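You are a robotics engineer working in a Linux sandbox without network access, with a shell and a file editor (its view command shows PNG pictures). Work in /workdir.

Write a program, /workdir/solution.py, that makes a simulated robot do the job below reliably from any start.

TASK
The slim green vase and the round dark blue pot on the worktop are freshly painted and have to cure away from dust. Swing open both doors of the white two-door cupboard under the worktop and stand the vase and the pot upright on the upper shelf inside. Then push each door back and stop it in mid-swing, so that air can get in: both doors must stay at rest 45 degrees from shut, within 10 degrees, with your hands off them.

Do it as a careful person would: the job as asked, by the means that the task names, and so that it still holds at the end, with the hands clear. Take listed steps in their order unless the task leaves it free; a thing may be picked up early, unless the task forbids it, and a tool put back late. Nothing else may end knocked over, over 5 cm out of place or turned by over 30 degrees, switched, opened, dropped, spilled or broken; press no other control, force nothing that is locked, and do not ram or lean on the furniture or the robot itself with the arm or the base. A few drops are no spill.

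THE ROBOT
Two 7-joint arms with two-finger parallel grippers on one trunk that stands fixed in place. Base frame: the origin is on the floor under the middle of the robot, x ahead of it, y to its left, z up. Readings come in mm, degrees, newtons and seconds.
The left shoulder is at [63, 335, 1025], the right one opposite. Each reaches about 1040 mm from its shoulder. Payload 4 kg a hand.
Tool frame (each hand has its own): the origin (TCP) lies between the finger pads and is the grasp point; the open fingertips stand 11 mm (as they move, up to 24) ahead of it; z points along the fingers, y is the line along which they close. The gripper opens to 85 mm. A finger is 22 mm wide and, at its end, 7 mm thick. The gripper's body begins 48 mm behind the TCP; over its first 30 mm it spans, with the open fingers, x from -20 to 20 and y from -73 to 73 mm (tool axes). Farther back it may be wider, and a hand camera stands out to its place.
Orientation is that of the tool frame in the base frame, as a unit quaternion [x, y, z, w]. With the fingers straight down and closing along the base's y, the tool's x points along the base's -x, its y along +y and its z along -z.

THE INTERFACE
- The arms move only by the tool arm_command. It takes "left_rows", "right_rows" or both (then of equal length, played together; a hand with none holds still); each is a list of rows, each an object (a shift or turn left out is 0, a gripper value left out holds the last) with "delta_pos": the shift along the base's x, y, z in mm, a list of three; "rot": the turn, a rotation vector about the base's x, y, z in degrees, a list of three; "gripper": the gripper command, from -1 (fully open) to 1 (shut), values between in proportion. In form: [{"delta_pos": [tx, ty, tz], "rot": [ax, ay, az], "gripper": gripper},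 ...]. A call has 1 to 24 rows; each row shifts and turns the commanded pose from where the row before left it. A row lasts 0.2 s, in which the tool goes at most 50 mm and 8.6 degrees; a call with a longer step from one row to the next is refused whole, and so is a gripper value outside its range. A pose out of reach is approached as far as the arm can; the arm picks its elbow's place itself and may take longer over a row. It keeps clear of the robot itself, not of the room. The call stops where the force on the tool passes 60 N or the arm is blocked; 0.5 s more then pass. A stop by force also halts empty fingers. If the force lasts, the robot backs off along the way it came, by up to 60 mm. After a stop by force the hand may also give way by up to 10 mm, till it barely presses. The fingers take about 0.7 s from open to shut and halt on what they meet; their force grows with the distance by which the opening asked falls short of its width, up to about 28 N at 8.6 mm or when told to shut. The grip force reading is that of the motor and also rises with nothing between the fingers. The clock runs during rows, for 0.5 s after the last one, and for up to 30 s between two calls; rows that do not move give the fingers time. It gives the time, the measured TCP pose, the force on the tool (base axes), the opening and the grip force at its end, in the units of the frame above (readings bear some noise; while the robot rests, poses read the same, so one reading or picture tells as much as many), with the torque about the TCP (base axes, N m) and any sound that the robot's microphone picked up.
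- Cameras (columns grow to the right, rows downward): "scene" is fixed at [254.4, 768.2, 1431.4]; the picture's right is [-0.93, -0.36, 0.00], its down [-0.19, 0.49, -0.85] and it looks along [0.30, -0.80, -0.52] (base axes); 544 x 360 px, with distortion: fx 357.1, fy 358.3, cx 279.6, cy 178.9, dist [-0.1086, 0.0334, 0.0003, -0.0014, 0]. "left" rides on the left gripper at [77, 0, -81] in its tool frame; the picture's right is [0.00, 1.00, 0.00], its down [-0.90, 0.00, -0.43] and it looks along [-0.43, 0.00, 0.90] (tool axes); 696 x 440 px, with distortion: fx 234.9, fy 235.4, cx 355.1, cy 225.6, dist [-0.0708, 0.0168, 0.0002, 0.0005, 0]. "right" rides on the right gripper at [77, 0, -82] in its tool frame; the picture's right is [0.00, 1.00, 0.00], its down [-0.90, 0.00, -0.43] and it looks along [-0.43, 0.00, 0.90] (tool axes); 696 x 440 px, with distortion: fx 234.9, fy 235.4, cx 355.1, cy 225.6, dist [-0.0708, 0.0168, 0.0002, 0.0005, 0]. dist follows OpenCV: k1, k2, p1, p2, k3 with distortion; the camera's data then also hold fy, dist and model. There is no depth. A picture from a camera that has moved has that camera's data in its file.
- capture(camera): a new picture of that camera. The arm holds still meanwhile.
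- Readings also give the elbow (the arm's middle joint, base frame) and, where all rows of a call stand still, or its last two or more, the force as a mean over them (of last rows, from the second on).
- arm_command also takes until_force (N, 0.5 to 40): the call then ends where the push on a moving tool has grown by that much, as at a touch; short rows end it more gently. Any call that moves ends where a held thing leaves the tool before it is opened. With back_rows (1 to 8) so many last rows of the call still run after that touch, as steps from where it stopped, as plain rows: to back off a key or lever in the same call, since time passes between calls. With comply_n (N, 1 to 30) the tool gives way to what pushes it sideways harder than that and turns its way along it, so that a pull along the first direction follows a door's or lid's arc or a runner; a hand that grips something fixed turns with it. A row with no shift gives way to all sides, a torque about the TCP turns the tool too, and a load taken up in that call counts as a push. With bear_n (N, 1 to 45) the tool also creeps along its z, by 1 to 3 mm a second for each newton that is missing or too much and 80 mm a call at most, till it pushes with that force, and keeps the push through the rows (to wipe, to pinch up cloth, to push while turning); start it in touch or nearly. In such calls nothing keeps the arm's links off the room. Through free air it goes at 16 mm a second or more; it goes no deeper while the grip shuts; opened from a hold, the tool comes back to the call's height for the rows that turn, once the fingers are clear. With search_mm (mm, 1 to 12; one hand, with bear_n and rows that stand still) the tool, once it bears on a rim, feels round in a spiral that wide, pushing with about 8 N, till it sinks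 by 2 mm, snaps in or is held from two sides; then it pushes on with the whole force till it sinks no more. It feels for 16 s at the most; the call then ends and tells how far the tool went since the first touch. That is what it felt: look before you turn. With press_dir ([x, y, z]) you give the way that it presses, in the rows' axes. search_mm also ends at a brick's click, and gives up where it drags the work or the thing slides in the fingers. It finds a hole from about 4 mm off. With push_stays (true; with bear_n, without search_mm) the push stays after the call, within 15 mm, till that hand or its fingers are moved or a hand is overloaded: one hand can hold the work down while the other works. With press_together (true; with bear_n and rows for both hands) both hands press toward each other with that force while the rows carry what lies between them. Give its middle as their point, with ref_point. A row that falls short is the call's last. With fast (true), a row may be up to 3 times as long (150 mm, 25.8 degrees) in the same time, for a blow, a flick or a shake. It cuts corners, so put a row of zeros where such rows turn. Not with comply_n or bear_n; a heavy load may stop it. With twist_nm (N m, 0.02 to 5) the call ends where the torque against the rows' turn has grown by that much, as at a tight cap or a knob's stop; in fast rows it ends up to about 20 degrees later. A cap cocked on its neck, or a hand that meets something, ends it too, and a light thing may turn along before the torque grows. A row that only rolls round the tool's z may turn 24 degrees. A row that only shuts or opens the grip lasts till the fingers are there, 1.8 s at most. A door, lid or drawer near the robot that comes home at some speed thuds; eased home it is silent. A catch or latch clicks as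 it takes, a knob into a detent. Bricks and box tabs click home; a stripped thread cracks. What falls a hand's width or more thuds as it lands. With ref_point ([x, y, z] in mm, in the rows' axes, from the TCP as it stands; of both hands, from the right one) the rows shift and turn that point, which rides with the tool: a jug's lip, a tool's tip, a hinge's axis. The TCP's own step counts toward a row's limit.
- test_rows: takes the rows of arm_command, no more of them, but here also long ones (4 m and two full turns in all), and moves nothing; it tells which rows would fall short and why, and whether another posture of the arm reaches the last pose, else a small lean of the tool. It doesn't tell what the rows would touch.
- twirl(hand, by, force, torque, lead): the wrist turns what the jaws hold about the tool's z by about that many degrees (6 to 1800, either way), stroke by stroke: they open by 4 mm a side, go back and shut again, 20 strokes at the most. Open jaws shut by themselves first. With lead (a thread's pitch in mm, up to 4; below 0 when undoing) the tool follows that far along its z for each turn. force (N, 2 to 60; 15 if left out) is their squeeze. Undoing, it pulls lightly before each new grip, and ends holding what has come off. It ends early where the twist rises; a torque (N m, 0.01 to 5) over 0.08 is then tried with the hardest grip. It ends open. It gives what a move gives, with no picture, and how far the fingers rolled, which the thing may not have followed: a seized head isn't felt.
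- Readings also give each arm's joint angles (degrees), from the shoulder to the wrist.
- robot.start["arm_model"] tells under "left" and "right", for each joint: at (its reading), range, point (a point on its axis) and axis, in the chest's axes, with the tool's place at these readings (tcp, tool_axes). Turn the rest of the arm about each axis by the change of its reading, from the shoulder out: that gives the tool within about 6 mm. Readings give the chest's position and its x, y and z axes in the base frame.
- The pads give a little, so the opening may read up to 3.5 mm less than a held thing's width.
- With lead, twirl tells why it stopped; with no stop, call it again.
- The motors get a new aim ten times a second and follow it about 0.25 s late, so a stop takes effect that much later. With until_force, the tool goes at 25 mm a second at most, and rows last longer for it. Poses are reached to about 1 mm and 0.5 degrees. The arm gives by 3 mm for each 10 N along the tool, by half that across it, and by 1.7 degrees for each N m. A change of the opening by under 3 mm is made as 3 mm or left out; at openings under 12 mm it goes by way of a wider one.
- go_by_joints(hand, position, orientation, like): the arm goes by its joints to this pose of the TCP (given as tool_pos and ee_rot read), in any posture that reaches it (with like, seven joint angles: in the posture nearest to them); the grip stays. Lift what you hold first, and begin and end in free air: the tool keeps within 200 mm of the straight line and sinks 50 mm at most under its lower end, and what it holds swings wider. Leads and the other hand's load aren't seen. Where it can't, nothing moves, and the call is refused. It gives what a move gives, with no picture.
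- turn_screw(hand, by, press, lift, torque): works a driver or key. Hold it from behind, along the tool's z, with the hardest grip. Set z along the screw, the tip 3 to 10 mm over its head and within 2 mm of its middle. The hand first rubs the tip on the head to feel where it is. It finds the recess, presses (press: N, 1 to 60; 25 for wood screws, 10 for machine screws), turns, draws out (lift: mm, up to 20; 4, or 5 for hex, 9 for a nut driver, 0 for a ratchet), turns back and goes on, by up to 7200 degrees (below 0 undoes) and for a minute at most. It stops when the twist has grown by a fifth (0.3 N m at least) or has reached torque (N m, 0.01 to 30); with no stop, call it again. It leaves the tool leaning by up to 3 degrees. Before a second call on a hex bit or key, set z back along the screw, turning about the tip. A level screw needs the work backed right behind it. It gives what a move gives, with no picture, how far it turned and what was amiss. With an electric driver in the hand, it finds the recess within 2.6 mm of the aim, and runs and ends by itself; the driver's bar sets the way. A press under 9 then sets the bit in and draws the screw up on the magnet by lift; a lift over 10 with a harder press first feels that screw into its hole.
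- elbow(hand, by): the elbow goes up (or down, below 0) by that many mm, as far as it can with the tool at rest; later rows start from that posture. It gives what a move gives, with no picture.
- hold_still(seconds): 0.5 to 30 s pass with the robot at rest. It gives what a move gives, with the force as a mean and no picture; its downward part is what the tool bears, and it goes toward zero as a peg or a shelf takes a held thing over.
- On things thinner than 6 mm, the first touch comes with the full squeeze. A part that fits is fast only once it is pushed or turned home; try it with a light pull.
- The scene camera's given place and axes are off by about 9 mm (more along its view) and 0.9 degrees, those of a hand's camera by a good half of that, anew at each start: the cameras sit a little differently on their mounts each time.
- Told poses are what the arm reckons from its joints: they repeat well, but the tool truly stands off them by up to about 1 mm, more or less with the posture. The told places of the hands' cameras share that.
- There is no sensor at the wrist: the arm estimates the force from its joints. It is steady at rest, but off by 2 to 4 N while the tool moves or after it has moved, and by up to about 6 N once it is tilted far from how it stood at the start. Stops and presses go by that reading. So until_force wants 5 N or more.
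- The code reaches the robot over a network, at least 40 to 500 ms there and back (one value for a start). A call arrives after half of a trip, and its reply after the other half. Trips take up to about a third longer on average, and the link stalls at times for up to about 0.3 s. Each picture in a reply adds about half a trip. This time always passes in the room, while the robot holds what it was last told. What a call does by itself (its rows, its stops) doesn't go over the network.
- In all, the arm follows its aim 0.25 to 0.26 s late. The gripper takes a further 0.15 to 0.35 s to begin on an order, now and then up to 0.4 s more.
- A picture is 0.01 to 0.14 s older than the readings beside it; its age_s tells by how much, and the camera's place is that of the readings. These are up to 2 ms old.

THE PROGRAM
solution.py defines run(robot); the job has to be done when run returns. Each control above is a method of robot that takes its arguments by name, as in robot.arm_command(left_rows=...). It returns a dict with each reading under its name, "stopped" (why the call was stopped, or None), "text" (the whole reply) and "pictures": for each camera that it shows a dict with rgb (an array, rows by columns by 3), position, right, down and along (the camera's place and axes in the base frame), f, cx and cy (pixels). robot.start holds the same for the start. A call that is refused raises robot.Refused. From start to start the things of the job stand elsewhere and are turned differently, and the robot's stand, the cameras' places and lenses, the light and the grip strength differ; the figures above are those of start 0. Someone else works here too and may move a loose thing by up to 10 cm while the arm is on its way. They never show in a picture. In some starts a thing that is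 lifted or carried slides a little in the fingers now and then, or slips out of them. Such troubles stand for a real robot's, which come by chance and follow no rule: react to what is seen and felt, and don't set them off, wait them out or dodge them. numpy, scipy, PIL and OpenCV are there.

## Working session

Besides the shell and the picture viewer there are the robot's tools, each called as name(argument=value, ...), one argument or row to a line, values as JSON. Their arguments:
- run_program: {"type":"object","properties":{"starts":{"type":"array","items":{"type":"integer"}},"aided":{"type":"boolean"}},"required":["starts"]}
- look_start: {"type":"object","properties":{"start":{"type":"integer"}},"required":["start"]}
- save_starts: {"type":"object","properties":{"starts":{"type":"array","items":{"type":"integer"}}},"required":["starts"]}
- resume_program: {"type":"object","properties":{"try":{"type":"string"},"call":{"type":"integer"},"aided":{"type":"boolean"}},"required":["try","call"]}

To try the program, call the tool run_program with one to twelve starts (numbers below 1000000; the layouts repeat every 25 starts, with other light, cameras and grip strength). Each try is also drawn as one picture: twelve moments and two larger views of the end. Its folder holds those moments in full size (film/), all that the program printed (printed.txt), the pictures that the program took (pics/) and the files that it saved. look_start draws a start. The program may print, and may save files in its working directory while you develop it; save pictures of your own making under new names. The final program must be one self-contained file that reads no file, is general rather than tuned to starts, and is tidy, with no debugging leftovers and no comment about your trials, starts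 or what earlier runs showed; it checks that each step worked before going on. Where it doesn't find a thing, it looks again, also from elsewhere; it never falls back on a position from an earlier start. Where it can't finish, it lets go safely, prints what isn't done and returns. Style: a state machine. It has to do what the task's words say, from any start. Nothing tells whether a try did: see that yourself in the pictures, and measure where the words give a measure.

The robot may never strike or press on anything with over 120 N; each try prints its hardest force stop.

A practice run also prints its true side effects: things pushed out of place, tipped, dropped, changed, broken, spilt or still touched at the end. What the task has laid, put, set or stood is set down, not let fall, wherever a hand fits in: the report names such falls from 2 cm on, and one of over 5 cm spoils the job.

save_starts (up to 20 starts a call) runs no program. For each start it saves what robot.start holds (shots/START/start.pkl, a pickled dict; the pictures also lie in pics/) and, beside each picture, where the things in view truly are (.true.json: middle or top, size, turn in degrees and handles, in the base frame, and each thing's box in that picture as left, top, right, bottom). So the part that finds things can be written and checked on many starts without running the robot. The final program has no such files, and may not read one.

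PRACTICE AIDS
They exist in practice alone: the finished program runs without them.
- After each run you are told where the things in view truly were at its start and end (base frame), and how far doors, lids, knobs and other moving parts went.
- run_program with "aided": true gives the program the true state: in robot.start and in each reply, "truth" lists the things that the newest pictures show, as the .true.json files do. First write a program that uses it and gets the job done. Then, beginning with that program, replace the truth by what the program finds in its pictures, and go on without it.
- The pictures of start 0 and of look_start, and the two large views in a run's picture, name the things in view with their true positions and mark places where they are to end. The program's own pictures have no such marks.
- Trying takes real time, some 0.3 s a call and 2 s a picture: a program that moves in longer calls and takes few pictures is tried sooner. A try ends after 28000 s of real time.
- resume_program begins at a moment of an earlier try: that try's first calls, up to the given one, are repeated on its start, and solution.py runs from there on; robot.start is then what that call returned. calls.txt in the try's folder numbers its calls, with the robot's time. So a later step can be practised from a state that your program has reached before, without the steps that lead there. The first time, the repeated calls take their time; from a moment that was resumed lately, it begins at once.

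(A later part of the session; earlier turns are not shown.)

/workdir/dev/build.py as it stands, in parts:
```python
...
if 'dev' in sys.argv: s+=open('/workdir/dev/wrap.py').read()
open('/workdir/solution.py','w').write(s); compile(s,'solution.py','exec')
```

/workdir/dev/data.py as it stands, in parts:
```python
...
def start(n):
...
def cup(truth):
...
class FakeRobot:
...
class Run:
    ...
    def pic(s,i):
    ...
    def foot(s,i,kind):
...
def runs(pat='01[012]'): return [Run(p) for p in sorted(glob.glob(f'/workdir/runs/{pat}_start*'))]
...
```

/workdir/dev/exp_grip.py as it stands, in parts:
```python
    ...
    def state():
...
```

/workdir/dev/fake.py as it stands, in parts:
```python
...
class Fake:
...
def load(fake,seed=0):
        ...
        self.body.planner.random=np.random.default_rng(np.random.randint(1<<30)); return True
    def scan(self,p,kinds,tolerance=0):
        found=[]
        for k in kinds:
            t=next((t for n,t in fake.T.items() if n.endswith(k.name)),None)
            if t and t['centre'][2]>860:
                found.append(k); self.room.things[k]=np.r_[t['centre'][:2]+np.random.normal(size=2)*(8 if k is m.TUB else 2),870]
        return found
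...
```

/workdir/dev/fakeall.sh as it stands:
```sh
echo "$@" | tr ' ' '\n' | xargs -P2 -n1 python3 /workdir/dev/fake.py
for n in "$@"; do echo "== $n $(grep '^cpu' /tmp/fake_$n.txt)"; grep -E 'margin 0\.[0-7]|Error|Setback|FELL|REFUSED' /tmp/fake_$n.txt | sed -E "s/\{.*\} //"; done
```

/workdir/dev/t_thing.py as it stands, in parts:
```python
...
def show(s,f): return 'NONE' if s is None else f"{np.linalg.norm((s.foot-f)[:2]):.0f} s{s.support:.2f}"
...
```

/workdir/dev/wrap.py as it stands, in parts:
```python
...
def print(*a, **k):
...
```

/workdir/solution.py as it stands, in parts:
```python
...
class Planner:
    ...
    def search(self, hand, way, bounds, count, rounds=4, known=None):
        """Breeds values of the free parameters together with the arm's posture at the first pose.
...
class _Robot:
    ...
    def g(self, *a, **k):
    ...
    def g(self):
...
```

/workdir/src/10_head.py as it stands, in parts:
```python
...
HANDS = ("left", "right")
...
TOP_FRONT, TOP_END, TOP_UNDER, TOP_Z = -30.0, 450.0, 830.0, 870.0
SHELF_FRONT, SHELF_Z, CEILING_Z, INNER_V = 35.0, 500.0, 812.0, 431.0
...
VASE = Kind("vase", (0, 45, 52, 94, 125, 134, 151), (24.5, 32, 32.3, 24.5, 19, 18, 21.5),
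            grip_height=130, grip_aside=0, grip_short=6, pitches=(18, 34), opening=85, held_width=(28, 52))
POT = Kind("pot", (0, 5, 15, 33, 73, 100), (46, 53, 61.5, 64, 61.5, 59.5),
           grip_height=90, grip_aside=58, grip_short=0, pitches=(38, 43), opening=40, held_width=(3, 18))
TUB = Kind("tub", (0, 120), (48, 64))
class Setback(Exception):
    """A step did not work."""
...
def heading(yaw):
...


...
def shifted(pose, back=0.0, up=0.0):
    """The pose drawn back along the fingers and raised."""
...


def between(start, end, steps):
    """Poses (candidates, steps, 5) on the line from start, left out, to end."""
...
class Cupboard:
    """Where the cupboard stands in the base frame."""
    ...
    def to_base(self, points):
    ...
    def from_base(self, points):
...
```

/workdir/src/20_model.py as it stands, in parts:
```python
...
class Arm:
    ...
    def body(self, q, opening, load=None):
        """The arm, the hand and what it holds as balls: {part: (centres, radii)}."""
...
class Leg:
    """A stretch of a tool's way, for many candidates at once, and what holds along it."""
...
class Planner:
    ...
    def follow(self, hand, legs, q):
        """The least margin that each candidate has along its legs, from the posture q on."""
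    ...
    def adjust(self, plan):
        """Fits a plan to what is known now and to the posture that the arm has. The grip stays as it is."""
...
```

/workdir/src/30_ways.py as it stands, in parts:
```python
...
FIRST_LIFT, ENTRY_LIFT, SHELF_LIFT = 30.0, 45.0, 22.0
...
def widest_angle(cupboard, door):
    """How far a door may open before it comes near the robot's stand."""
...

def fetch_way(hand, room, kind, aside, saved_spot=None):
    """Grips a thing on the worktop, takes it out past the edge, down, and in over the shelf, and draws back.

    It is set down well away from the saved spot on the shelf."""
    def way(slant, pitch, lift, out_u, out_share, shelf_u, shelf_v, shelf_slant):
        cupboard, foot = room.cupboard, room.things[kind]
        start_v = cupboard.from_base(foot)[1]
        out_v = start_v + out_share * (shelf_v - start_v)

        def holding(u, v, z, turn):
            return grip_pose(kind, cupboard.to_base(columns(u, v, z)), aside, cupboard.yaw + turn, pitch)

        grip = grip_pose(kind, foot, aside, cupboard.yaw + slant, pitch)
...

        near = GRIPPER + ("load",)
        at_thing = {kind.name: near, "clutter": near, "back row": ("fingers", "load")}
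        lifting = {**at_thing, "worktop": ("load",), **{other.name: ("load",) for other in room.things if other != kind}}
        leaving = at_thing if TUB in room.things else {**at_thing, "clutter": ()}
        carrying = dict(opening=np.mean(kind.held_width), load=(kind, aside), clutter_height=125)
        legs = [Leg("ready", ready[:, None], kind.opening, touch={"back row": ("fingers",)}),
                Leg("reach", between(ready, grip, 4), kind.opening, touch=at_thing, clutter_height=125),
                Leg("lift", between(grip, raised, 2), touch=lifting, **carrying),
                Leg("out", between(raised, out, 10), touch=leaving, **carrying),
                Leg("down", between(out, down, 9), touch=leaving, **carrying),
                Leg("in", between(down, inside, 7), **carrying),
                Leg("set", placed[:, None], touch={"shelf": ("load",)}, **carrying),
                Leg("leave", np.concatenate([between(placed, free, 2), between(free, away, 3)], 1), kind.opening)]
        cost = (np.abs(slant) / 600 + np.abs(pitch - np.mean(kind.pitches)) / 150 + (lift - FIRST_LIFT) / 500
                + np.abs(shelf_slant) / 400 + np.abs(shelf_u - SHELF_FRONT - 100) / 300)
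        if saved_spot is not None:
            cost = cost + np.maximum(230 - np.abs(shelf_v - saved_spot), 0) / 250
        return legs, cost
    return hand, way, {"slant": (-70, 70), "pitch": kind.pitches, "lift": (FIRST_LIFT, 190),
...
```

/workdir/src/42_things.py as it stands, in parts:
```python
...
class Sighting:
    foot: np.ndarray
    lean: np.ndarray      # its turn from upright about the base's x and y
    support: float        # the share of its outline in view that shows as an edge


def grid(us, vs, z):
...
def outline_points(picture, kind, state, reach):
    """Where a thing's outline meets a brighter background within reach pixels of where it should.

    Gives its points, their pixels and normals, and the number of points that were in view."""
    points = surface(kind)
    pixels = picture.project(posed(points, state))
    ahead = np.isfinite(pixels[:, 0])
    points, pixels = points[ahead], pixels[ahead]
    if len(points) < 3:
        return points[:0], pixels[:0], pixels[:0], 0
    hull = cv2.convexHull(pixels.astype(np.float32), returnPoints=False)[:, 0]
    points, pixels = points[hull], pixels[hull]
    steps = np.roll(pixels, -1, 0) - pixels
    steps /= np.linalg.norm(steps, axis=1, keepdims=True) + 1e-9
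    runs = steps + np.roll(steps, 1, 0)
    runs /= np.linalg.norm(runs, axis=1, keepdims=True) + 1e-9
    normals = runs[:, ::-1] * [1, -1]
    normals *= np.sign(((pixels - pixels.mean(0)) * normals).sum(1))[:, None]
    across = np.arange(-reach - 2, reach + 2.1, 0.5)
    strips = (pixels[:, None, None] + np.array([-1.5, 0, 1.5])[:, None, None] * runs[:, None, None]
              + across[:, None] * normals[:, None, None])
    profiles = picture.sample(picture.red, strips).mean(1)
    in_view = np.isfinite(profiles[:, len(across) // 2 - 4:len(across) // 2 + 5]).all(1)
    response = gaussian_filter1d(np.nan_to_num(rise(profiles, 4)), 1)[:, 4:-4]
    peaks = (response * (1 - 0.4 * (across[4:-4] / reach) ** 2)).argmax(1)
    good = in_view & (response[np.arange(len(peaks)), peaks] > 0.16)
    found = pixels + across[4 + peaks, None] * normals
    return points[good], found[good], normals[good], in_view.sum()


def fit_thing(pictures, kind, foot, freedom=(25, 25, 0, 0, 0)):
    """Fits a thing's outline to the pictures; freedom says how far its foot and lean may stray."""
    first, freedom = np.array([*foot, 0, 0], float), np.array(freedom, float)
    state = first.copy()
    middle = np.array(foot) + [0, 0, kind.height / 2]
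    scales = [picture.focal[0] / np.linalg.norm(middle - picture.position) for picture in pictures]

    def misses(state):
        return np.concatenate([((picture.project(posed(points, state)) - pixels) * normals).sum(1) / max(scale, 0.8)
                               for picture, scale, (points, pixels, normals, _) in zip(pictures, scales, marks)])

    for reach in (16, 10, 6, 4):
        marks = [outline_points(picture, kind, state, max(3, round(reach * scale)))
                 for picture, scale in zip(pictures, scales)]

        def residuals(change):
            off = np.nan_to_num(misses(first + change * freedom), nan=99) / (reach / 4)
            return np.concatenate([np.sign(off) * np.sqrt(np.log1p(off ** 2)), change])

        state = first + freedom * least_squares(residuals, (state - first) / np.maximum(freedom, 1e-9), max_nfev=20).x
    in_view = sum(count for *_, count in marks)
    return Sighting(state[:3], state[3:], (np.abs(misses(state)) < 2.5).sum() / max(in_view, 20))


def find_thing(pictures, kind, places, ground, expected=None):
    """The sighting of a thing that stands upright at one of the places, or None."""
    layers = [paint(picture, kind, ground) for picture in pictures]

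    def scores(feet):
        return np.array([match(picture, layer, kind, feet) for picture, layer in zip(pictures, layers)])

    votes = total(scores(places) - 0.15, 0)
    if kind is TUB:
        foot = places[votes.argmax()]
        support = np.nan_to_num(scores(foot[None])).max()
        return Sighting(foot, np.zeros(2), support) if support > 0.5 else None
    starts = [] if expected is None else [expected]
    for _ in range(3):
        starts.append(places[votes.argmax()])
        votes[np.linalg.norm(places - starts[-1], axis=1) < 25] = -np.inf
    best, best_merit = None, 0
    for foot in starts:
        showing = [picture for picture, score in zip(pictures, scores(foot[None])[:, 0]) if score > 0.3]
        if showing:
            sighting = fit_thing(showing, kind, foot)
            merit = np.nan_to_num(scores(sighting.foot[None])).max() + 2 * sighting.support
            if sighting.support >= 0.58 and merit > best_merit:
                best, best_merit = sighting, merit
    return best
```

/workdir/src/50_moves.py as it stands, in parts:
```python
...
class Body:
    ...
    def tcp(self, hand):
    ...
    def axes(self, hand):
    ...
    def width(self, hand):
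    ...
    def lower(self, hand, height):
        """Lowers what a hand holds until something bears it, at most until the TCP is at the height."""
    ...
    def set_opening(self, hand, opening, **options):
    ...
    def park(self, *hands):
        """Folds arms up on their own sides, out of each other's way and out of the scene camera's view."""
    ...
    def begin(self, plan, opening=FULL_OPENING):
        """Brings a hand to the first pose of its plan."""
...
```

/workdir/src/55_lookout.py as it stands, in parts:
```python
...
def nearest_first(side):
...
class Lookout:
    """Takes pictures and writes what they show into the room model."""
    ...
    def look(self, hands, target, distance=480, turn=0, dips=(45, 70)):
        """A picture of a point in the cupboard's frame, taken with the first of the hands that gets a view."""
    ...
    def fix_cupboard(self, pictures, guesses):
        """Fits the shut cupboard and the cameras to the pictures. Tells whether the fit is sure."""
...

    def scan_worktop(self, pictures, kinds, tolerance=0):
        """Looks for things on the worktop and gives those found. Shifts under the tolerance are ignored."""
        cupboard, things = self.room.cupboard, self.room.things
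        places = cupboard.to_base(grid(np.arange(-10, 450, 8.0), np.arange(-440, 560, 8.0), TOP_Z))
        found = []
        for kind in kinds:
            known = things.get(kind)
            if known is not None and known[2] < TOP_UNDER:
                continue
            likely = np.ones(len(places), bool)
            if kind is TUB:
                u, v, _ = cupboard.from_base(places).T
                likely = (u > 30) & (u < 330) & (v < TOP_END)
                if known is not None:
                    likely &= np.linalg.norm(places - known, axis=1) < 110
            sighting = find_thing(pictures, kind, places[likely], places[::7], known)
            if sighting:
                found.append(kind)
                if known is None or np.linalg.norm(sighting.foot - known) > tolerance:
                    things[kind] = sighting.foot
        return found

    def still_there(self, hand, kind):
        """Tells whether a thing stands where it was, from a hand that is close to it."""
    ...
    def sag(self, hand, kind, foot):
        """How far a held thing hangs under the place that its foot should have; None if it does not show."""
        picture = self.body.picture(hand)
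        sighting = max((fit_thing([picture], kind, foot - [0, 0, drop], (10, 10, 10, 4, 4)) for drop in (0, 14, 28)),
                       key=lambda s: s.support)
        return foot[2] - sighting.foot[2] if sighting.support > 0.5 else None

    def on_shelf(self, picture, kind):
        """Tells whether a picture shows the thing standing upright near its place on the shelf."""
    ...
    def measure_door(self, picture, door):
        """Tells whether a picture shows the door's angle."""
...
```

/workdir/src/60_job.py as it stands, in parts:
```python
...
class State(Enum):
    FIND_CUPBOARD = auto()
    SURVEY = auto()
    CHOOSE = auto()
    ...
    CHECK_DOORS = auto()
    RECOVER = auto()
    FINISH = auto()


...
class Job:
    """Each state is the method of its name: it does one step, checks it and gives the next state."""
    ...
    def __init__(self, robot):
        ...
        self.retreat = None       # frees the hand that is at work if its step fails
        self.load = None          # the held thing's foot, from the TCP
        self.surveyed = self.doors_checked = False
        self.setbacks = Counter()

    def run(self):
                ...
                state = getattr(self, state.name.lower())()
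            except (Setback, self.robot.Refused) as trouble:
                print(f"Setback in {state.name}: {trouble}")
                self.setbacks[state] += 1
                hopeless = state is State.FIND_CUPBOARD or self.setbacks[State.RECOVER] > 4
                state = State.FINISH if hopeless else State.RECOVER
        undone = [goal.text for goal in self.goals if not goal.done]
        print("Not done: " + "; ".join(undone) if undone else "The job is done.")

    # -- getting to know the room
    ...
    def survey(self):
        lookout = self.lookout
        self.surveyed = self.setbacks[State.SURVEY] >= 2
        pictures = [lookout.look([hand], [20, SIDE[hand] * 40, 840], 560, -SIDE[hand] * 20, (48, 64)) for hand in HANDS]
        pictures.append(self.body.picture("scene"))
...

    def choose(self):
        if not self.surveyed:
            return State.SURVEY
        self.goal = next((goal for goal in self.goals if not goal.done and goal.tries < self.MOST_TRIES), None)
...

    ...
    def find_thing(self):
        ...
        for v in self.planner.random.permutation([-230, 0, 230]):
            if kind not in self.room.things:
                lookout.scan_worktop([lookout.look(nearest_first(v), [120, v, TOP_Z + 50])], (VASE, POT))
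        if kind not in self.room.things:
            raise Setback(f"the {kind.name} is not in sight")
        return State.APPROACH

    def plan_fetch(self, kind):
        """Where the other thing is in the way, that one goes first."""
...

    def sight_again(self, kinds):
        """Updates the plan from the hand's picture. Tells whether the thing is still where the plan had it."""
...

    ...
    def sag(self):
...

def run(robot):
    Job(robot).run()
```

View /tmp/m.png

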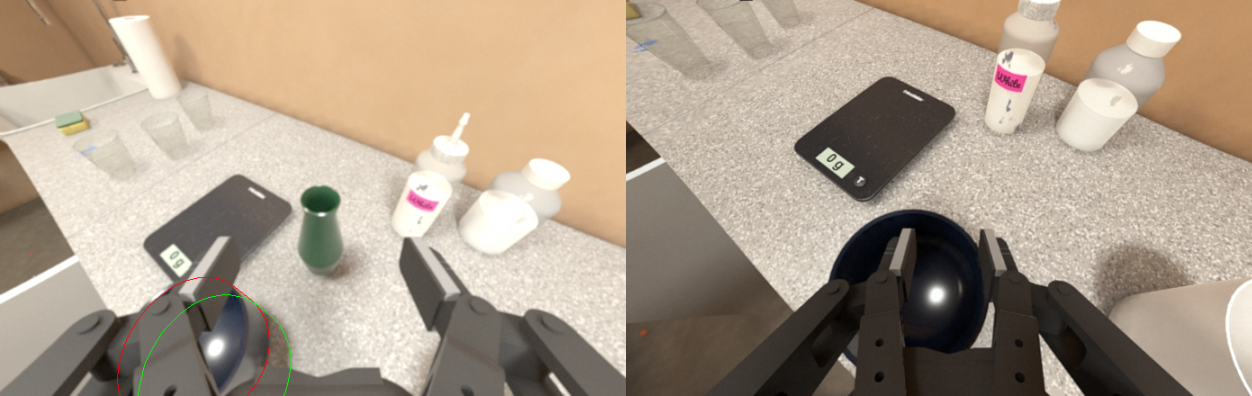

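```bash
cd /workdir && python3 - <<'EOF'
s=open('src/42_things.py').read()
s=s.replace('''    lean: np.ndarray      # its turn from upright about the base's x and y
    support: float        # the share of its outline in view that shows as an edge
''','''    support: float        # the share of its outline in view that shows as an edge
    coverage: float = 1   # the share of its outline that is in view
''')
s=s.replace('''    Gives its points, their pixels and normals, and the number of points that were in view."""''','''    Gives these points, their pixels and normals, and which points of the whole outline were in view."""''')
s=s.replace("        return points[:0], pixels[:0], pixels[:0], 0\n","        return points[:0], pixels[:0], pixels[:0], np.zeros(1, bool)\n")
s=s.replace("    return points[good], found[good], normals[good], in_view.sum()\n","    return points[good], found[good], normals[good], in_view\n")
s=s.replace('''    in_view = sum(count for *_, count in marks)
    return Sighting(state[:3], state[3:], (np.abs(misses(state)) < 2.5).sum() / max(in_view, 20))
''','''    support = (np.abs(misses(state)) < 2.5).sum() / max(sum(in_view.sum() for *_, in_view in marks), 20)
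    return Sighting(state[:3], support, max(in_view.mean() for *_, in_view in marks))
''')
s=s.replace("Sighting(foot, np.zeros(2), support)","Sighting(foot, support)")
open('src/42_things.py','w').write(s)
EOF
cd dev && cat > t_v.py <<'EOF'
import data,numpy as np,cv2,glob
S=data.S
rows=[]
for path in sorted(glob.glob('/workdir/runs/01[45]_start*')):
    r=data.Run(path); c=r.cup
    L=S.Lookout(r.body); L.fix_cupboard([r.pic(i) for i in range(7)],[c])
    W=c.to_base(S.grid(np.arange(-10,450,8.),np.arange(-440,560,8.),870)); G=W[::7]
    for i,sh in enumerate(r.shots):
        if sh['state']!='approach': continue
        p=r.pic(i)
        for k in (S.VASE,S.POT):
            f=r.foot(i,k)
            if f[2]<800: continue
            if np.linalg.norm(r.body.tcp(p.camera)[:2]-f[:2])<70 and r.body.tcp(p.camera)[2]-f[2]-k.grip_height<12: continue
            s=S.find_thing([p],k,W,G,f+[3,3,0])
            rows.append((k.name,r.name[9:],i,s and round(s.coverage,2),s and round(np.linalg.norm(s.foot-f)),s and round(s.support,2)))
print([x[:3] for x in rows if x[3] is None])
for k in('vase','pot'):
    print(k,' '.join(f'{x[3]}:{x[4]}' for x in sorted((x for x in rows if x[3] is not None and x[0]==k),key=lambda x:x[3]) if x[3]<.7 or x[4]>8))
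EOF
python3 t_v.py
```

```text
[('pot', '102', 13), ('pot', '102', 14), ('pot', '103', 14), ('pot', '103', 15), ('pot', '103', 16), ('pot', '107', 14), ('pot', '113', 12), ('pot', '113', 13), ('pot', '113', 14), ('pot', '114', 12), ('pot', '114', 13), ('pot', '114', 14)]
vase 
pot 0.27:8 0.28:34 0.35:8 0.37:10 0.38:4 0.47:5 0.51:7 0.55:7 0.55:10 0.59:5 0.59:7 0.64:5 0.67:6 0.68:6 0.79:14 0.82:10 1.0:10
```

```bash
cd /workdir/dev && cat > t_moved.py <<'EOF'
import os,sys,time
os.environ['OMP_NUM_THREADS']=os.environ['OPENBLAS_NUM_THREADS']='1'
import data,numpy as np,glob
S=data.S
seed=int(sys.argv[1]); rng=np.random.default_rng(seed)
tubs={}
for r in data.runs('01[01245]'):
    for sh in r.shots:
        if 'rinse tub' in sh['truth']: tubs[int(r.name[9:])%25]=np.array(sh['truth']['rinse tub']['centre'])-[0,0,60]
for n in map(int,sys.argv[2:]):
    st,T=data.start(n); job=S.Job(data.FakeRobot(st)); room=job.room; c=room.cupboard=S.Cupboard(*data.cup(T))
    job.planner.random=rng
    room.doors={d:S.widest_angle(c,d) for d in S.HANDS}
    if c.yaw>20: room.doors['right']=90.
    room.postures={'left':np.array([-62,-1,10,117,12,58,-11.]),'right':np.array([-66,4,14,111,13,67,13.])}
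    base={k:np.array(next(t for m,t in T.items() if m.endswith(k.name))['centre'])-[0,0,k.height/2] for k in (S.VASE,S.POT)}
    if n in tubs: base[S.TUB]=tubs[n]
    k=(S.VASE,S.POT)[rng.integers(2)]
    while True:
        f=base[k]+[*rng.uniform(50,100)*S.heading(rng.uniform(0,360)),0]; u,v,_=c.from_base(f)
        if u>k.radius-25 and u<340-k.radius and abs(v)<400 and all(np.linalg.norm(f-g)>k.radius+o.radius+10 for o,g in base.items() if o is not k): break
    room.things={**base,k:f}; out=[]; todo=[S.VASE,S.POT]; t=time.time()
    for _ in range(4):
        if not todo: break
        kk=todo[0]
        try:
            p=job.plan_fetch(kk); out.append(f'{kk.name} {p.margin:.2f}'); todo.pop(0)
            room.things[kk]=c.to_base([p.choice['shelf_u'],p.choice['shelf_v'],500])
        except S.NoWay: out.append(kk.name+' NOWAY'); todo.reverse()
    print(n,k.name,'moved to',c.from_base(f)[:2].round(),{o.name:c.from_base(g)[:2].round().tolist() for o,g in base.items()} if 'NOWAY' in str(out) else '',out,f'{time.time()-t:.0f}s',flush=True)
EOF
(python3 t_moved.py 1 $(seq 0 24) > /tmp/mv1.txt 2>&1 &) ; timeout 570 python3 t_moved.py 2 $(seq 0 24) > /tmp/mv2.txt 2>&1; cat /tmp/mv1.txt /tmp/mv2.txt | grep -E "NOWAY| 0\.[0-5]|Error"; wc -l /tmp/mv?.txt
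```

```text
14 pot moved to [172. -40.]  ['vase 0.57', 'pot 0.83'] 76s
14 pot moved to [ 64. -99.]  ['vase 0.54', 'pot 0.88'] 65s
  16 /tmp/mv1.txt
  18 /tmp/mv2.txt
  34 total
```

```bash
cd /workdir && cat /tmp/mv1.txt /tmp/mv2.txt | grep -E "NOWAY| 0\.[0-5]|Error"; wc -l /tmp/mv?.txt | tail -1; python3 - <<'EOF'
def rep(s,a,b):
    assert s.count(a)==1,(s.count(a),a)
    return s.replace(a,b)
s=open('src/30_ways.py').read()
s=rep(s,'''def fetch_way(hand, room, kind, aside, saved_spot=None):
    """Grips a thing on the worktop, takes it out past the edge, down, and in over the shelf, and draws back.

    It is set down well away from the saved spot on the shelf."""
''','''def fetch_way(hand, room, kind, aside):
    """Grips a thing on the worktop, takes it out past the edge, down, and in over the shelf, and draws back."""
''')
s=rep(s,'''        if saved_spot is not None:
            cost = cost + np.maximum(230 - np.abs(shelf_v - saved_spot), 0) / 250
''','')
open('src/30_ways.py','w').write(s)

s=open('src/55_lookout.py').read()
s=rep(s,'''    def scan_worktop(self, pictures, kinds, tolerance=0):
        """Looks for things on the worktop and gives those found. Shifts under the tolerance are ignored."""
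''','''    def scan_worktop(self, pictures, kinds, tolerance=0, coverage=0.45):
        """Looks for things on the worktop and gives those found.

        A known place is changed only by more than the tolerance, and only if enough of the thing shows."""
''')
s=rep(s,"                if known is None or np.linalg.norm(sighting.foot - known) > tolerance:\n",
"                if known is None or sighting.coverage >= coverage and np.linalg.norm(sighting.foot - known) > tolerance:\n")
open('src/55_lookout.py','w').write(s)

s=open('src/60_job.py').read()
s=rep(s,"    RECOVER = auto()\n","    PUT_BACK = auto()\n    RECOVER = auto()\n")
s=rep(s,"        self.load = None          # the held thing's foot, from the TCP\n","        self.load = None          # while a thing is held: its foot in the tool's frame\n")
s=rep(s,'''            except (Setback, self.robot.Refused) as trouble:
                print(f"Setback in {state.name}: {trouble}")
                self.setbacks[state] += 1
                hopeless = state is State.FIND_CUPBOARD or self.setbacks[State.RECOVER] > 4
                state = State.FINISH if hopeless else State.RECOVER
        undone = [goal.text for goal in self.goals if not goal.done]
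        print("Not done: " + "; ".join(undone) if undone else "The job is done.")
''','''            except (Setback, self.robot.Refused, ValueError) as trouble:
                print(f"Setback in {state.name}: {trouble}")
                state = self.after_setback(state)
        undone = [goal.text for goal in self.goals if not goal.done]
        print("Not done: " + "; ".join(undone) if undone else "The job is done.")

    def after_setback(self, state):
        self.setbacks[state] += 1
        if state is State.FIND_CUPBOARD or max(self.setbacks[State.PUT_BACK], self.setbacks[State.RECOVER]) > 5:
            return State.FINISH
        return State.RECOVER if self.load is None else State.PUT_BACK
''')
s=rep(s,"        self.surveyed = self.setbacks[State.SURVEY] >= 2\n","")
s=rep(s,"        if not self.surveyed:\n","        if not self.surveyed and self.setbacks[State.SURVEY] < 3:\n")
s=rep(s,'''        if kind not in self.room.things:
            raise Setback(f"the {kind.name} is not in sight")
''','''        if kind not in self.room.things:
            self.goal.tries += 1
            raise Setback(f"the {kind.name} is not in sight")
''')
i=s.index("    def sight_again"); j=s.index("def run(robot)")
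s=s[:i]+'''    def sight_again(self):
        """Updates the plan from the hand's picture. Tells whether the thing is still where the plan had it."""
        kind, things = self.goal.kind, self.room.things
        pictures, before = [self.body.picture(self.plan.hand)], things[kind]
        self.lookout.scan_worktop(pictures, [other for other in (VASE, POT, TUB) if other is not kind], tolerance=15)
        if not self.lookout.scan_worktop(pictures, [kind], coverage=0):
            del things[kind]
            raise Setback(f"the {kind.name} is not where it was")
        if np.linalg.norm(things[kind] - before) > 25:
            return False
        self.plan = self.planner.adjust(self.plan)
        return True

    def approach(self):
        body, kind = self.body, self.goal.kind
        self.plan = self.plan_fetch(kind)
        hand = self.plan.hand
        body.begin(self.plan, kind.opening)
        if not self.sight_again():
            raise Setback(f"the {kind.name} has been moved")
        self.retreat = self.back_off
        body.follow(hand, np.vstack([self.plan.legs["ready"], self.plan.legs["reach"][:2]]), 15)
        if not self.sight_again():
            raise Setback(f"the {kind.name} has been moved")
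        body.follow(hand, self.plan.legs["reach"][1:], 10, until_force=10)
        if not self.lookout.still_there(hand, kind) and self.goal.tries <= 3:
            raise Setback(f"the {kind.name} is not between the fingers")
        return State.GRIP

    def holding(self):
        low, high = self.goal.kind.held_width
        return low < self.body.width(self.plan.hand) < high

    def check_hold(self):
        if not self.holding():
            raise Setback(f"the hand does not hold the {self.goal.kind.name}")

    def held_foot(self):
        return self.body.tcp(self.plan.hand) + self.body.axes(self.plan.hand) @ self.load

    def grip(self):
        body, hand, kind = self.body, self.plan.hand, self.goal.kind
        body.set_opening(hand, 0)
        self.check_hold()
        self.load = (self.room.things.pop(kind) - body.tcp(hand)) @ body.axes(hand)
        body.follow(hand, self.plan.legs["lift"][0], 10)
        self.check_hold()
        if self.lookout.sag(hand, kind, self.held_foot()) > 16:
            raise Setback(f"the {kind.name} has slid in the fingers")
        return State.CARRY

    def carry(self):
        body, hand, legs = self.body, self.plan.hand, self.plan.legs
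        for poses in (np.vstack([legs["lift"][-1], legs["out"]]), legs["down"]):
            body.follow(hand, poses, 25)
            self.check_hold()
        extra = np.clip(self.lookout.sag(hand, self.goal.kind, self.held_foot()) - 5, 0, 20)
        body.follow(hand, shifted(np.vstack([legs["down"][-1], legs["in"]]), up=extra), 25)
        self.check_hold()
        return State.SET_DOWN

    def set_down(self):
        body, hand, kind = self.body, self.plan.hand, self.goal.kind
        body.lower(hand, self.plan.legs["set"][0, 2] - 10)
        if self.held_foot()[2] > SHELF_Z + 30 and self.holding():
            raise Setback(f"the {kind.name} has met something above the shelf")
        self.leave_on_shelf()
        self.goal.done = self.lookout.on_shelf(body.picture(hand), kind)
        body.park(hand)
        return State.CHOOSE if self.goal.done else State.CHECK_SHELF

    def leave_on_shelf(self):
        """Opens the fingers and draws them off the thing and out of the cupboard."""
        body, hand, kind, legs = self.body, self.plan.hand, self.goal.kind, self.plan.legs
        self.room.things[kind] = np.array([*self.held_foot()[:2], SHELF_Z])
        self.load = self.retreat = None
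        way = legs["leave"].copy()
        way[:2, :2] += body.tcp(hand)[:2] - legs["set"][0, :2]
        way[:, 2] = np.maximum(way[:, 2], body.tcp(hand)[2])
        body.set_opening(hand, kind.opening)
        body.follow(hand, way, 15)

    def check_shelf(self):
        kind = self.goal.kind
        u, v, z = self.room.cupboard.from_base(self.room.things[kind])
        turn = self.planner.random.uniform(-15, 15)
        picture = self.lookout.look(nearest_first(v), [u, v, z + kind.height / 2], 400, turn, (15, 35))
        if not self.lookout.on_shelf(picture, kind):
            raise Setback(f"the {kind.name} does not show upright on the shelf")
        self.goal.done = True
        return State.CHOOSE

    # -- getting out of trouble

    def back_off(self):
        """Opens the fingers and draws them up and back from a thing on the worktop."""
        hand, ready, grip = self.plan.hand, self.plan.legs["ready"][0], self.plan.legs["reach"][-1]
        self.body.set_opening(hand, self.goal.kind.opening)
        pose = self.body.pose(hand)
        self.body.follow(hand, pose + np.clip((ready[2] - pose[2]) / (ready[2] - grip[2]), 0, 1) * (ready - grip), 15)

    def put_back(self):
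        """Takes a thing back the way it came and sets it down. A hand that has lost it only gets clear."""
        body, hand, legs = self.body, self.plan.hand, self.plan.legs
        if self.holding():
            way = np.vstack([legs[name] for name in ("lift", "out", "down", "in")])
            here = np.linalg.norm(way[:, :3] - body.tcp(hand), axis=1).argmin()
            if here:
                body.follow(hand, way[here - 1::-1], 25)
            body.lower(hand, legs["reach"][-1, 2] - 10)
        u, _, z = self.room.cupboard.from_base(self.held_foot())
        if u > SHELF_FRONT and z < CEILING_Z:
            self.leave_on_shelf()
        elif u < TOP_FRONT:
            self.retreat = None
        self.load = None
        return State.RECOVER

    def recover(self):
        retreat, self.retreat = self.retreat, None
        if retreat:
            retreat()
        self.body.park(*HANDS)
        if self.goal and self.goal.door:
            self.lookout.measure_door(self.body.picture("scene"), self.goal.door)
        return State.CHOOSE


'''+s[j:]
open('src/60_job.py','w').write(s)

s=open('src/55_lookout.py').read()
s=rep(s,"should have; None if it does not show.","should have; 0 if it does not show.")
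s=rep(s,"if sighting.support > 0.5 else None","if sighting.support > 0.5 else 0.0")
open('src/55_lookout.py','w').write(s)
s=open('src/30_ways.py').read()
s=rep(s,'''Leg("lift", between(grip, raised, 2), touch=lifting, **carrying)''','''Leg("lift", np.stack([shifted(grip, up=FIRST_LIFT), raised], 1), touch=lifting, **carrying)''')
open('src/30_ways.py','w').write(s)
s=open('dev/fake.py').read()
s=rep(s,"def scan(self,p,kinds,tolerance=0):","def scan(self,p,kinds,**kw):")
open('dev/fake.py','w').write(s)
EOF
python3 dev/build.py dev && time python3 dev/fake.py 3 && grep -v '^  ' /tmp/fake_3.txt | grep -vE '^(STATE|ROUTE|PLAN a)' | cut -c1-100
```

```text
14 pot moved to [172. -40.]  ['vase 0.57', 'pot 0.83'] 76s
14 pot moved to [ 64. -99.]  ['vase 0.54', 'pot 0.88'] 65s
  37 total
PLAN the left handle left margin 1.00 merit 0.73 2.8s {'slant': -40, 'pitch': 20, 'twist': 0.0} [-60
PLAN the left door's edge left margin 1.00 merit 0.88 3.9s {'along_first': 373, 'along_last': 374, '
PLAN the right handle right margin 1.00 merit 0.66 3.0s {'slant': 40, 'pitch': 9, 'twist': 0.6} [ 13
PLAN the right door's edge right margin 1.00 merit 0.87 3.6s {'along_first': 362, 'along_last': 366,
PLAN the vase left margin 0.72 merit 0.34 7.1s {'slant': -45, 'pitch': 18, 'lift': 67, 'out_u': -150
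PLAN the pot left margin 0.73 merit 0.47 22.2s {'slant': 24, 'pitch': 39, 'lift': 76, 'out_u': -199,
PLAN the left door's edge left margin 1.00 merit 0.91 3.2s {'along_first': 358, 'along_last': 359, '
PLAN the right door's edge right margin 1.00 merit 0.89 2.7s {'along_first': 354, 'along_last': 354,
The left door stands at 45.0 degrees.
The right door stands at 45.0 degrees.
The job is done.
cpu 65
real	1m7.244s
user	1m4.526s
sys	0m1.492s
```

```bash
cd /workdir && cat > dev/faults.py <<'EOF'


# ================= dev fault injection
_F = set(); _used = set()
def _hit(code, key=''):
    if code in _F and (code, key) not in _used:
        _used.add((code, key)); print('SEE INJECT', code, key); return True
_J = {}
_init = Job.__init__
def _i(self, robot):
    _init(self, robot); _J['j'] = self
    n = int(abs(robot.start['pictures']['scene']['f']) * 1000) % len(_SETS)
    import re as _re
    m = _re.search(r'start(\d+)', _os.getcwd())
    if m: n = int(m[1]) % len(_SETS)
    _F.update(_SETS[n]); print('faults', _SETS[n])
Job.__init__ = _i
_SETS = ['ABDEHI', 'CFJ', 'GK', 'LE']
def _wrap(cls, name, g):
    f = getattr(cls, name); setattr(cls, name, lambda self, *a, **k: g(f, self, *a, **k))
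_wrap(Lookout, 'fix_cupboard', lambda f, s, *a: False if _hit('A', 1) or _hit('A', 2) else f(s, *a))
_wrap(Lookout, 'on_shelf', lambda f, s, p, k: False if _hit('H', k.name) else f(s, p, k))
_wrap(Lookout, 'sag', lambda f, s, h, k, foot: 20 if _hit('E', k.name) else f(s, h, k, foot))
def _md(f, s, p, door):
    if _J['j'].robot.state == 'check_doors' and _hit('I', door): return False
    return f(s, p, door)
_wrap(Lookout, 'measure_door', _md)
def _scan(f, s, pics, kinds, **k):
    j = _J['j']
    if j.robot.state == 'find_thing' and _hit('J', j.goal.kind.name):
        s.room.things.pop(j.goal.kind); return []
    return f(s, pics, kinds, **k)
_wrap(Lookout, 'scan_worktop', _scan)
def _so(f, s, hand, o, **k):
    w = f(s, hand, o, **k)
    return 0 if 'comply_n' in k and _hit('B') else w
_wrap(Body, 'set_opening', _so)
def _fo(f, s, hand, poses, pace=20., **k):
    j = _J['j']; st = j.robot.state; P = np.atleast_2d(poses); key = j.goal.text if j.goal else ''
    if st == 'pull_door' and len(P) == 8 and _hit('C', key) or st == 'swing_door' and len(P) > 6 and _hit('D', key):
        f(s, hand, P[:len(P) // 2], pace); raise Setback('injected')
    if st == 'carry' and len(P) == 9 and _hit('F', key) or st == 'carry' and len(P) == 8 and _hit('G', key):
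        f(s, hand, P[:-1], pace); raise Setback('injected')
    if st == 'grip' and _hit('K', key) or st == 'carry' and len(P) == 8 and _hit('L', key):
        f(s, hand, P if len(P) == 1 else P[:-1], pace); s.set_opening(hand, j.goal.kind.held_width[1] + 4); s.set_opening(hand, 0); return
    return f(s, hand, poses, pace, **k)
_wrap(Body, 'follow', _fo)
EOF
sed -i "s#^open('/workdir/solution.py'#if 'faults' in sys.argv: s+=open('/workdir/dev/faults.py').read()\nopen('/workdir/solution.py'#" dev/build.py && python3 dev/build.py dev faults && cat dev/build.py
```

```text
import sys,glob,py_compile
s=''.join(open(f).read() for f in sorted(glob.glob('/workdir/src/*.py')))
if 'dev' in sys.argv: s+=open('/workdir/dev/wrap.py').read()
if 'faults' in sys.argv: s+=open('/workdir/dev/faults.py').read()
open('/workdir/solution.py','w').write(s); compile(s,'solution.py','exec')
```

run_program(
  starts=[116,117,118,119,120,121],
  aided=true,
)

```text
start 116: the program ran to its end; ended at 720 s after 291 calls; force stops 0; side effects: none; picture: runs/016_start116/film.png
truly, at the start (base frame, mm): left paint cupboard door middle [707.0, 253.0, 490.0], turned to 0.0 degrees (shut 0.0, open 108.0); right paint cupboard door middle [707.0, -195.0, 490.0], turned to 0.0 degrees (shut 0.0, open 108.0); poured vase middle [737.0, 14.0, 945.0], turned 65.0 degrees; marbled pot middle [769.0, 151.0, 920.0], turned -94.0 degrees
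truly, at the end (base frame, mm): left paint cupboard door middle [547.0, 312.0, 490.0], turned to 44.7 degrees (shut 0.0, open 108.0); right paint cupboard door middle [545.0, -255.0, 490.0], turned to 45.3 degrees (shut 0.0, open 108.0); poured vase middle [832.0, 43.0, 575.0], turned 62.0 degrees; marbled pot middle [832.0, -231.0, 550.0], turned -156.0 degrees
truly, parts that move: left paint cupboard door turns from 0 (shut) to 108 (open) degrees: 0 at the start, 0 to 96.9 on the way, 44.7 at the end; right paint cupboard door turns from 0 (shut) to 108 (open) degrees: 0 at the start, 0 to 95.6 on the way, 45.3 at the end; top supply chest drawer slides from 0 (shut) to 445 (open) mm: 0 at the start, 0 to 0 on the way, 0 at the end; kitchen scale tare button slides from 0 (shut) to 2 (open) mm: -0 at the start, -0 to -0 on the way, -0 at the end
faults ABDEHI
Setback in PULL_DOOR: the left handle is not between the fingers
Setback in SWING_DOOR: injected
Setback in SWING_DOOR: injected
Setback in GRIP: the vase has slid in the fingers
Setback in GRIP: the pot has slid in the fingers
Setback in SWING_DOOR: injected
Setback in SWING_DOOR: injected
The left door stands at 44.5 degrees.
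The right door stands at 45.5 degrees.
The job is done.

start 117: the program ran to its end; ended at 599 s after 236 calls; force stops 0; side effects: none; picture: runs/016_start117/film.png
truly, at the start (base frame, mm): left paint cupboard door middle [657.0, 403.0, 490.0], turned to 0.0 degrees (shut 0.0, open 108.0); right paint cupboard door middle [657.0, -45.0, 490.0], turned to 0.0 degrees (shut 0.0, open 108.0); poured vase middle [894.0, 111.0, 945.0], turned 37.0 degrees; marbled pot middle [729.0, 74.0, 920.0], turned -25.0 degrees; mixing cup middle [770.0, 730.0, 917.0], turned 0.0 degrees
truly, at the end (base frame, mm): left paint cupboard door middle [498.0, 461.0, 490.0], turned to 44.4 degrees (shut 0.0, open 108.0); right paint cupboard door middle [495.0, -106.0, 490.0], turned to 45.4 degrees (shut 0.0, open 108.0); poured vase middle [771.0, 288.0, 575.0], turned 14.0 degrees; marbled pot middle [778.0, 52.0, 550.0], turned -46.0 degrees
truly, parts that move: left paint cupboard door turns from 0 (shut) to 108 (open) degrees: 0 at the start, 0 to 97.2 on the way, 44.4 at the end; right paint cupboard door turns from 0 (shut) to 108 (open) degrees: 0 at the start, 0 to 95.8 on the way, 45.4 at the end; kitchen scale tare button slides from 0 (shut) to 2 (open) mm: -0 at the start, -0 to -0 on the way, -0 at the end
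faults CFJ
Setback in PULL_DOOR: injected
Setback in PULL_DOOR: injected
Setback in CARRY: injected
Setback in CARRY: injected
The left door stands at 44.2 degrees.
The right door stands at 45.5 degrees.
The job is done.

start 118: the program ran to its end; ended at 625 s after 235 calls; force stops 0; side effects: none; picture: runs/016_start118/film.png
truly, at the start (base frame, mm): left paint cupboard door middle [707.0, 253.0, 490.0], turned to 0.0 degrees (shut 0.0, open 108.0); right paint cupboard door middle [707.0, -195.0, 490.0], turned to 0.0 degrees (shut 0.0, open 108.0); poured vase middle [784.0, -193.0, 945.0], turned 128.0 degrees; marbled pot middle [816.0, 37.0, 920.0], turned 35.0 degrees
truly, at the end (base frame, mm): left paint cupboard door middle [547.0, 311.0, 490.0], turned to 44.5 degrees (shut 0.0, open 108.0); right paint cupboard door middle [546.0, -254.0, 490.0], turned to 44.8 degrees (shut 0.0, open 108.0); poured vase middle [817.0, 58.0, 575.0], turned 124.0 degrees; marbled pot middle [840.0, -137.0, 550.0], turned -13.0 degrees
truly, parts that move: left paint cupboard door turns from 0 (shut) to 108 (open) degrees: 0 at the start, 0 to 97 on the way, 44.5 at the end; right paint cupboard door turns from 0 (shut) to 108 (open) degrees: 0 at the start, 0 to 95.9 on the way, 44.8 at the end; kitchen scale tare button slides from 0 (shut) to 2 (open) mm: -0 at the start, -0 to -0 on the way, -0 at the end
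faults GK
Setback in GRIP: the vase has slid in the fingers
Setback in CARRY: injected
Setback in GRIP: the pot has slid in the fingers
Setback in CARRY: injected
The left door stands at 44.5 degrees.
The right door stands at 44.5 degrees.
The job is done.

start 119: the program ran to its end; ended at 484 s after 196 calls; force stops 0; side effects: none; picture: runs/016_start119/film.png
truly, at the start (base frame, mm): left paint cupboard door middle [657.0, 103.0, 490.0], turned to 0.0 degrees (shut 0.0, open 108.0); right paint cupboard door middle [657.0, -345.0, 490.0], turned to 0.0 degrees (shut 0.0, open 108.0); poured vase middle [877.0, -156.0, 945.0], turned -9.0 degrees; marbled pot middle [683.0, -117.0, 920.0], turned 101.0 degrees; kitchen scale tare button middle [784.0, 94.0, 889.0], slid to -0.0 (shut 0.0, open 2.0); kitchen scale middle [870.0, 149.0, 879.0], turned -90.0 degrees; rinse tub middle [830.0, -301.0, 930.0], turned 0.0 degrees
truly, at the end (base frame, mm): left paint cupboard door middle [497.0, 161.0, 490.0], turned to 44.5 degrees (shut 0.0, open 108.0); right paint cupboard door middle [497.0, -404.0, 490.0], turned to 44.6 degrees (shut 0.0, open 108.0); marbled pot middle [737.0, -88.0, 550.0], turned 84.0 degrees
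truly, parts that move: left paint cupboard door turns from 0 (shut) to 108 (open) degrees: 0 at the start, 0 to 96.7 on the way, 44.5 at the end; right paint cupboard door turns from 0 (shut) to 108 (open) degrees: 0 at the start, 0 to 96.7 on the way, 44.6 at the end; kitchen scale tare button slides from 0 (shut) to 2 (open) mm: -0 at the start, -0 to -0 on the way, -0 at the end; top supply chest drawer slides from 0 (shut) to 445 (open) mm: 0 at the start, 0 to 0 on the way, 0 at the end; second supply chest drawer slides from 0 (shut) to 445 (open) mm: 0 at the start, 0 to 0 on the way, 0 at the end; third supply chest drawer slides from 0 (shut) to 445 (open) mm: 0 at the start, 0 to 0 on the way, 0 at the end
faults LE
Setback in GRIP: the vase has slid in the fingers
Setback in GRIP: the pot has slid in the fingers
The left door stands at 44.5 degrees.
The right door stands at 44.2 degrees.
The job is done.

start 120: the program ran to its end; ended at 774 s after 290 calls; force stops 0; side effects: none; picture: runs/016_start120/film.png
truly, at the start (base frame, mm): left paint cupboard door middle [707.0, 253.0, 490.0], turned to 0.0 degrees (shut 0.0, open 108.0); right paint cupboard door middle [707.0, -195.0, 490.0], turned to 0.0 degrees (shut 0.0, open 108.0); poured vase middle [764.0, 22.0, 945.0], turned 125.0 degrees; marbled pot middle [800.0, 178.0, 920.0], turned 0.0 degrees
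truly, at the end (base frame, mm): left paint cupboard door middle [548.0, 311.0, 490.0], turned to 44.3 degrees (shut 0.0, open 108.0); right paint cupboard door middle [543.0, -257.0, 490.0], turned to 46.0 degrees (shut 0.0, open 108.0); poured vase middle [834.0, 14.0, 575.0], turned 146.0 degrees; marbled pot middle [820.0, -149.0, 550.0], turned -15.0 degrees
truly, parts that move: left paint cupboard door turns from 0 (shut) to 108 (open) degrees: 0 at the start, 0 to 96.5 on the way, 44.3 at the end; right paint cupboard door turns from 0 (shut) to 108 (open) degrees: 0 at the start, 0 to 96.2 on the way, 46 at the end; top supply chest drawer slides from 0 (shut) to 445 (open) mm: 0 at the start, 0 to 0 on the way, 0 at the end; kitchen scale tare button slides from 0 (shut) to 2 (open) mm: -0 at the start, -0 to -0 on the way, -0 at the end; second supply chest drawer slides from 0 (shut) to 445 (open) mm: 0 at the start, 0 to 0 on the way, 0 at the end
faults ABDEHI
Setback in PULL_DOOR: the left handle is not between the fingers
Setback in SWING_DOOR: injected
Setback in SWING_DOOR: injected
Setback in GRIP: the vase has slid in the fingers
Setback in GRIP: the pot has slid in the fingers
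Setback in SWING_DOOR: injected
Setback in SWING_DOOR: injected
The left door stands at 44.2 degrees.
The right door stands at 45.8 degrees.
The job is done.

start 121: the program ran to its end; ended at 633 s after 247 calls; force stops 0; side effects: none; picture: runs/016_start121/film.png
truly, at the start (base frame, mm): left paint cupboard door middle [707.0, 353.0, 490.0], turned to 0.0 degrees (shut 0.0, open 108.0); right paint cupboard door middle [707.0, -95.0, 490.0], turned to 0.0 degrees (shut 0.0, open 108.0); poured vase middle [946.0, 279.0, 945.0], turned -42.0 degrees; marbled pot middle [765.0, 254.0, 920.0], turned -93.0 degrees
truly, at the end (base frame, mm): left paint cupboard door middle [547.0, 411.0, 490.0], turned to 44.5 degrees (shut 0.0, open 108.0); right paint cupboard door middle [545.0, -156.0, 490.0], turned to 45.3 degrees (shut 0.0, open 108.0); poured vase middle [797.0, -101.0, 575.0], turned -16.0 degrees; marbled pot middle [840.0, 397.0, 550.0], turned -87.0 degrees
truly, parts that move: left paint cupboard door turns from 0 (shut) to 108 (open) degrees: 0 at the start, 0 to 96.7 on the way, 44.5 at the end; right paint cupboard door turns from 0 (shut) to 108 (open) degrees: 0 at the start, 0 to 96.5 on the way, 45.3 at the end; kitchen scale tare button slides from 0 (shut) to 2 (open) mm: -0 at the start, -0 to -0 on the way, -0 at the end; top supply chest drawer slides from 0 (shut) to 445 (open) mm: 0 at the start, 0 to 0 on the way, 0 at the end; second supply chest drawer slides from 0 (shut) to 445 (open) mm: 0 at the start, 0 to 0 on the way, 0 at the end
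faults CFJ
Setback in PULL_DOOR: injected
Setback in PULL_DOOR: injected
Setback in CARRY: injected
Setback in APPROACH: the planned way is no longer clear
Setback in CARRY: injected
The left door stands at 44.2 degrees.
The right door stands at 45.2 degrees.
The job is done.
```

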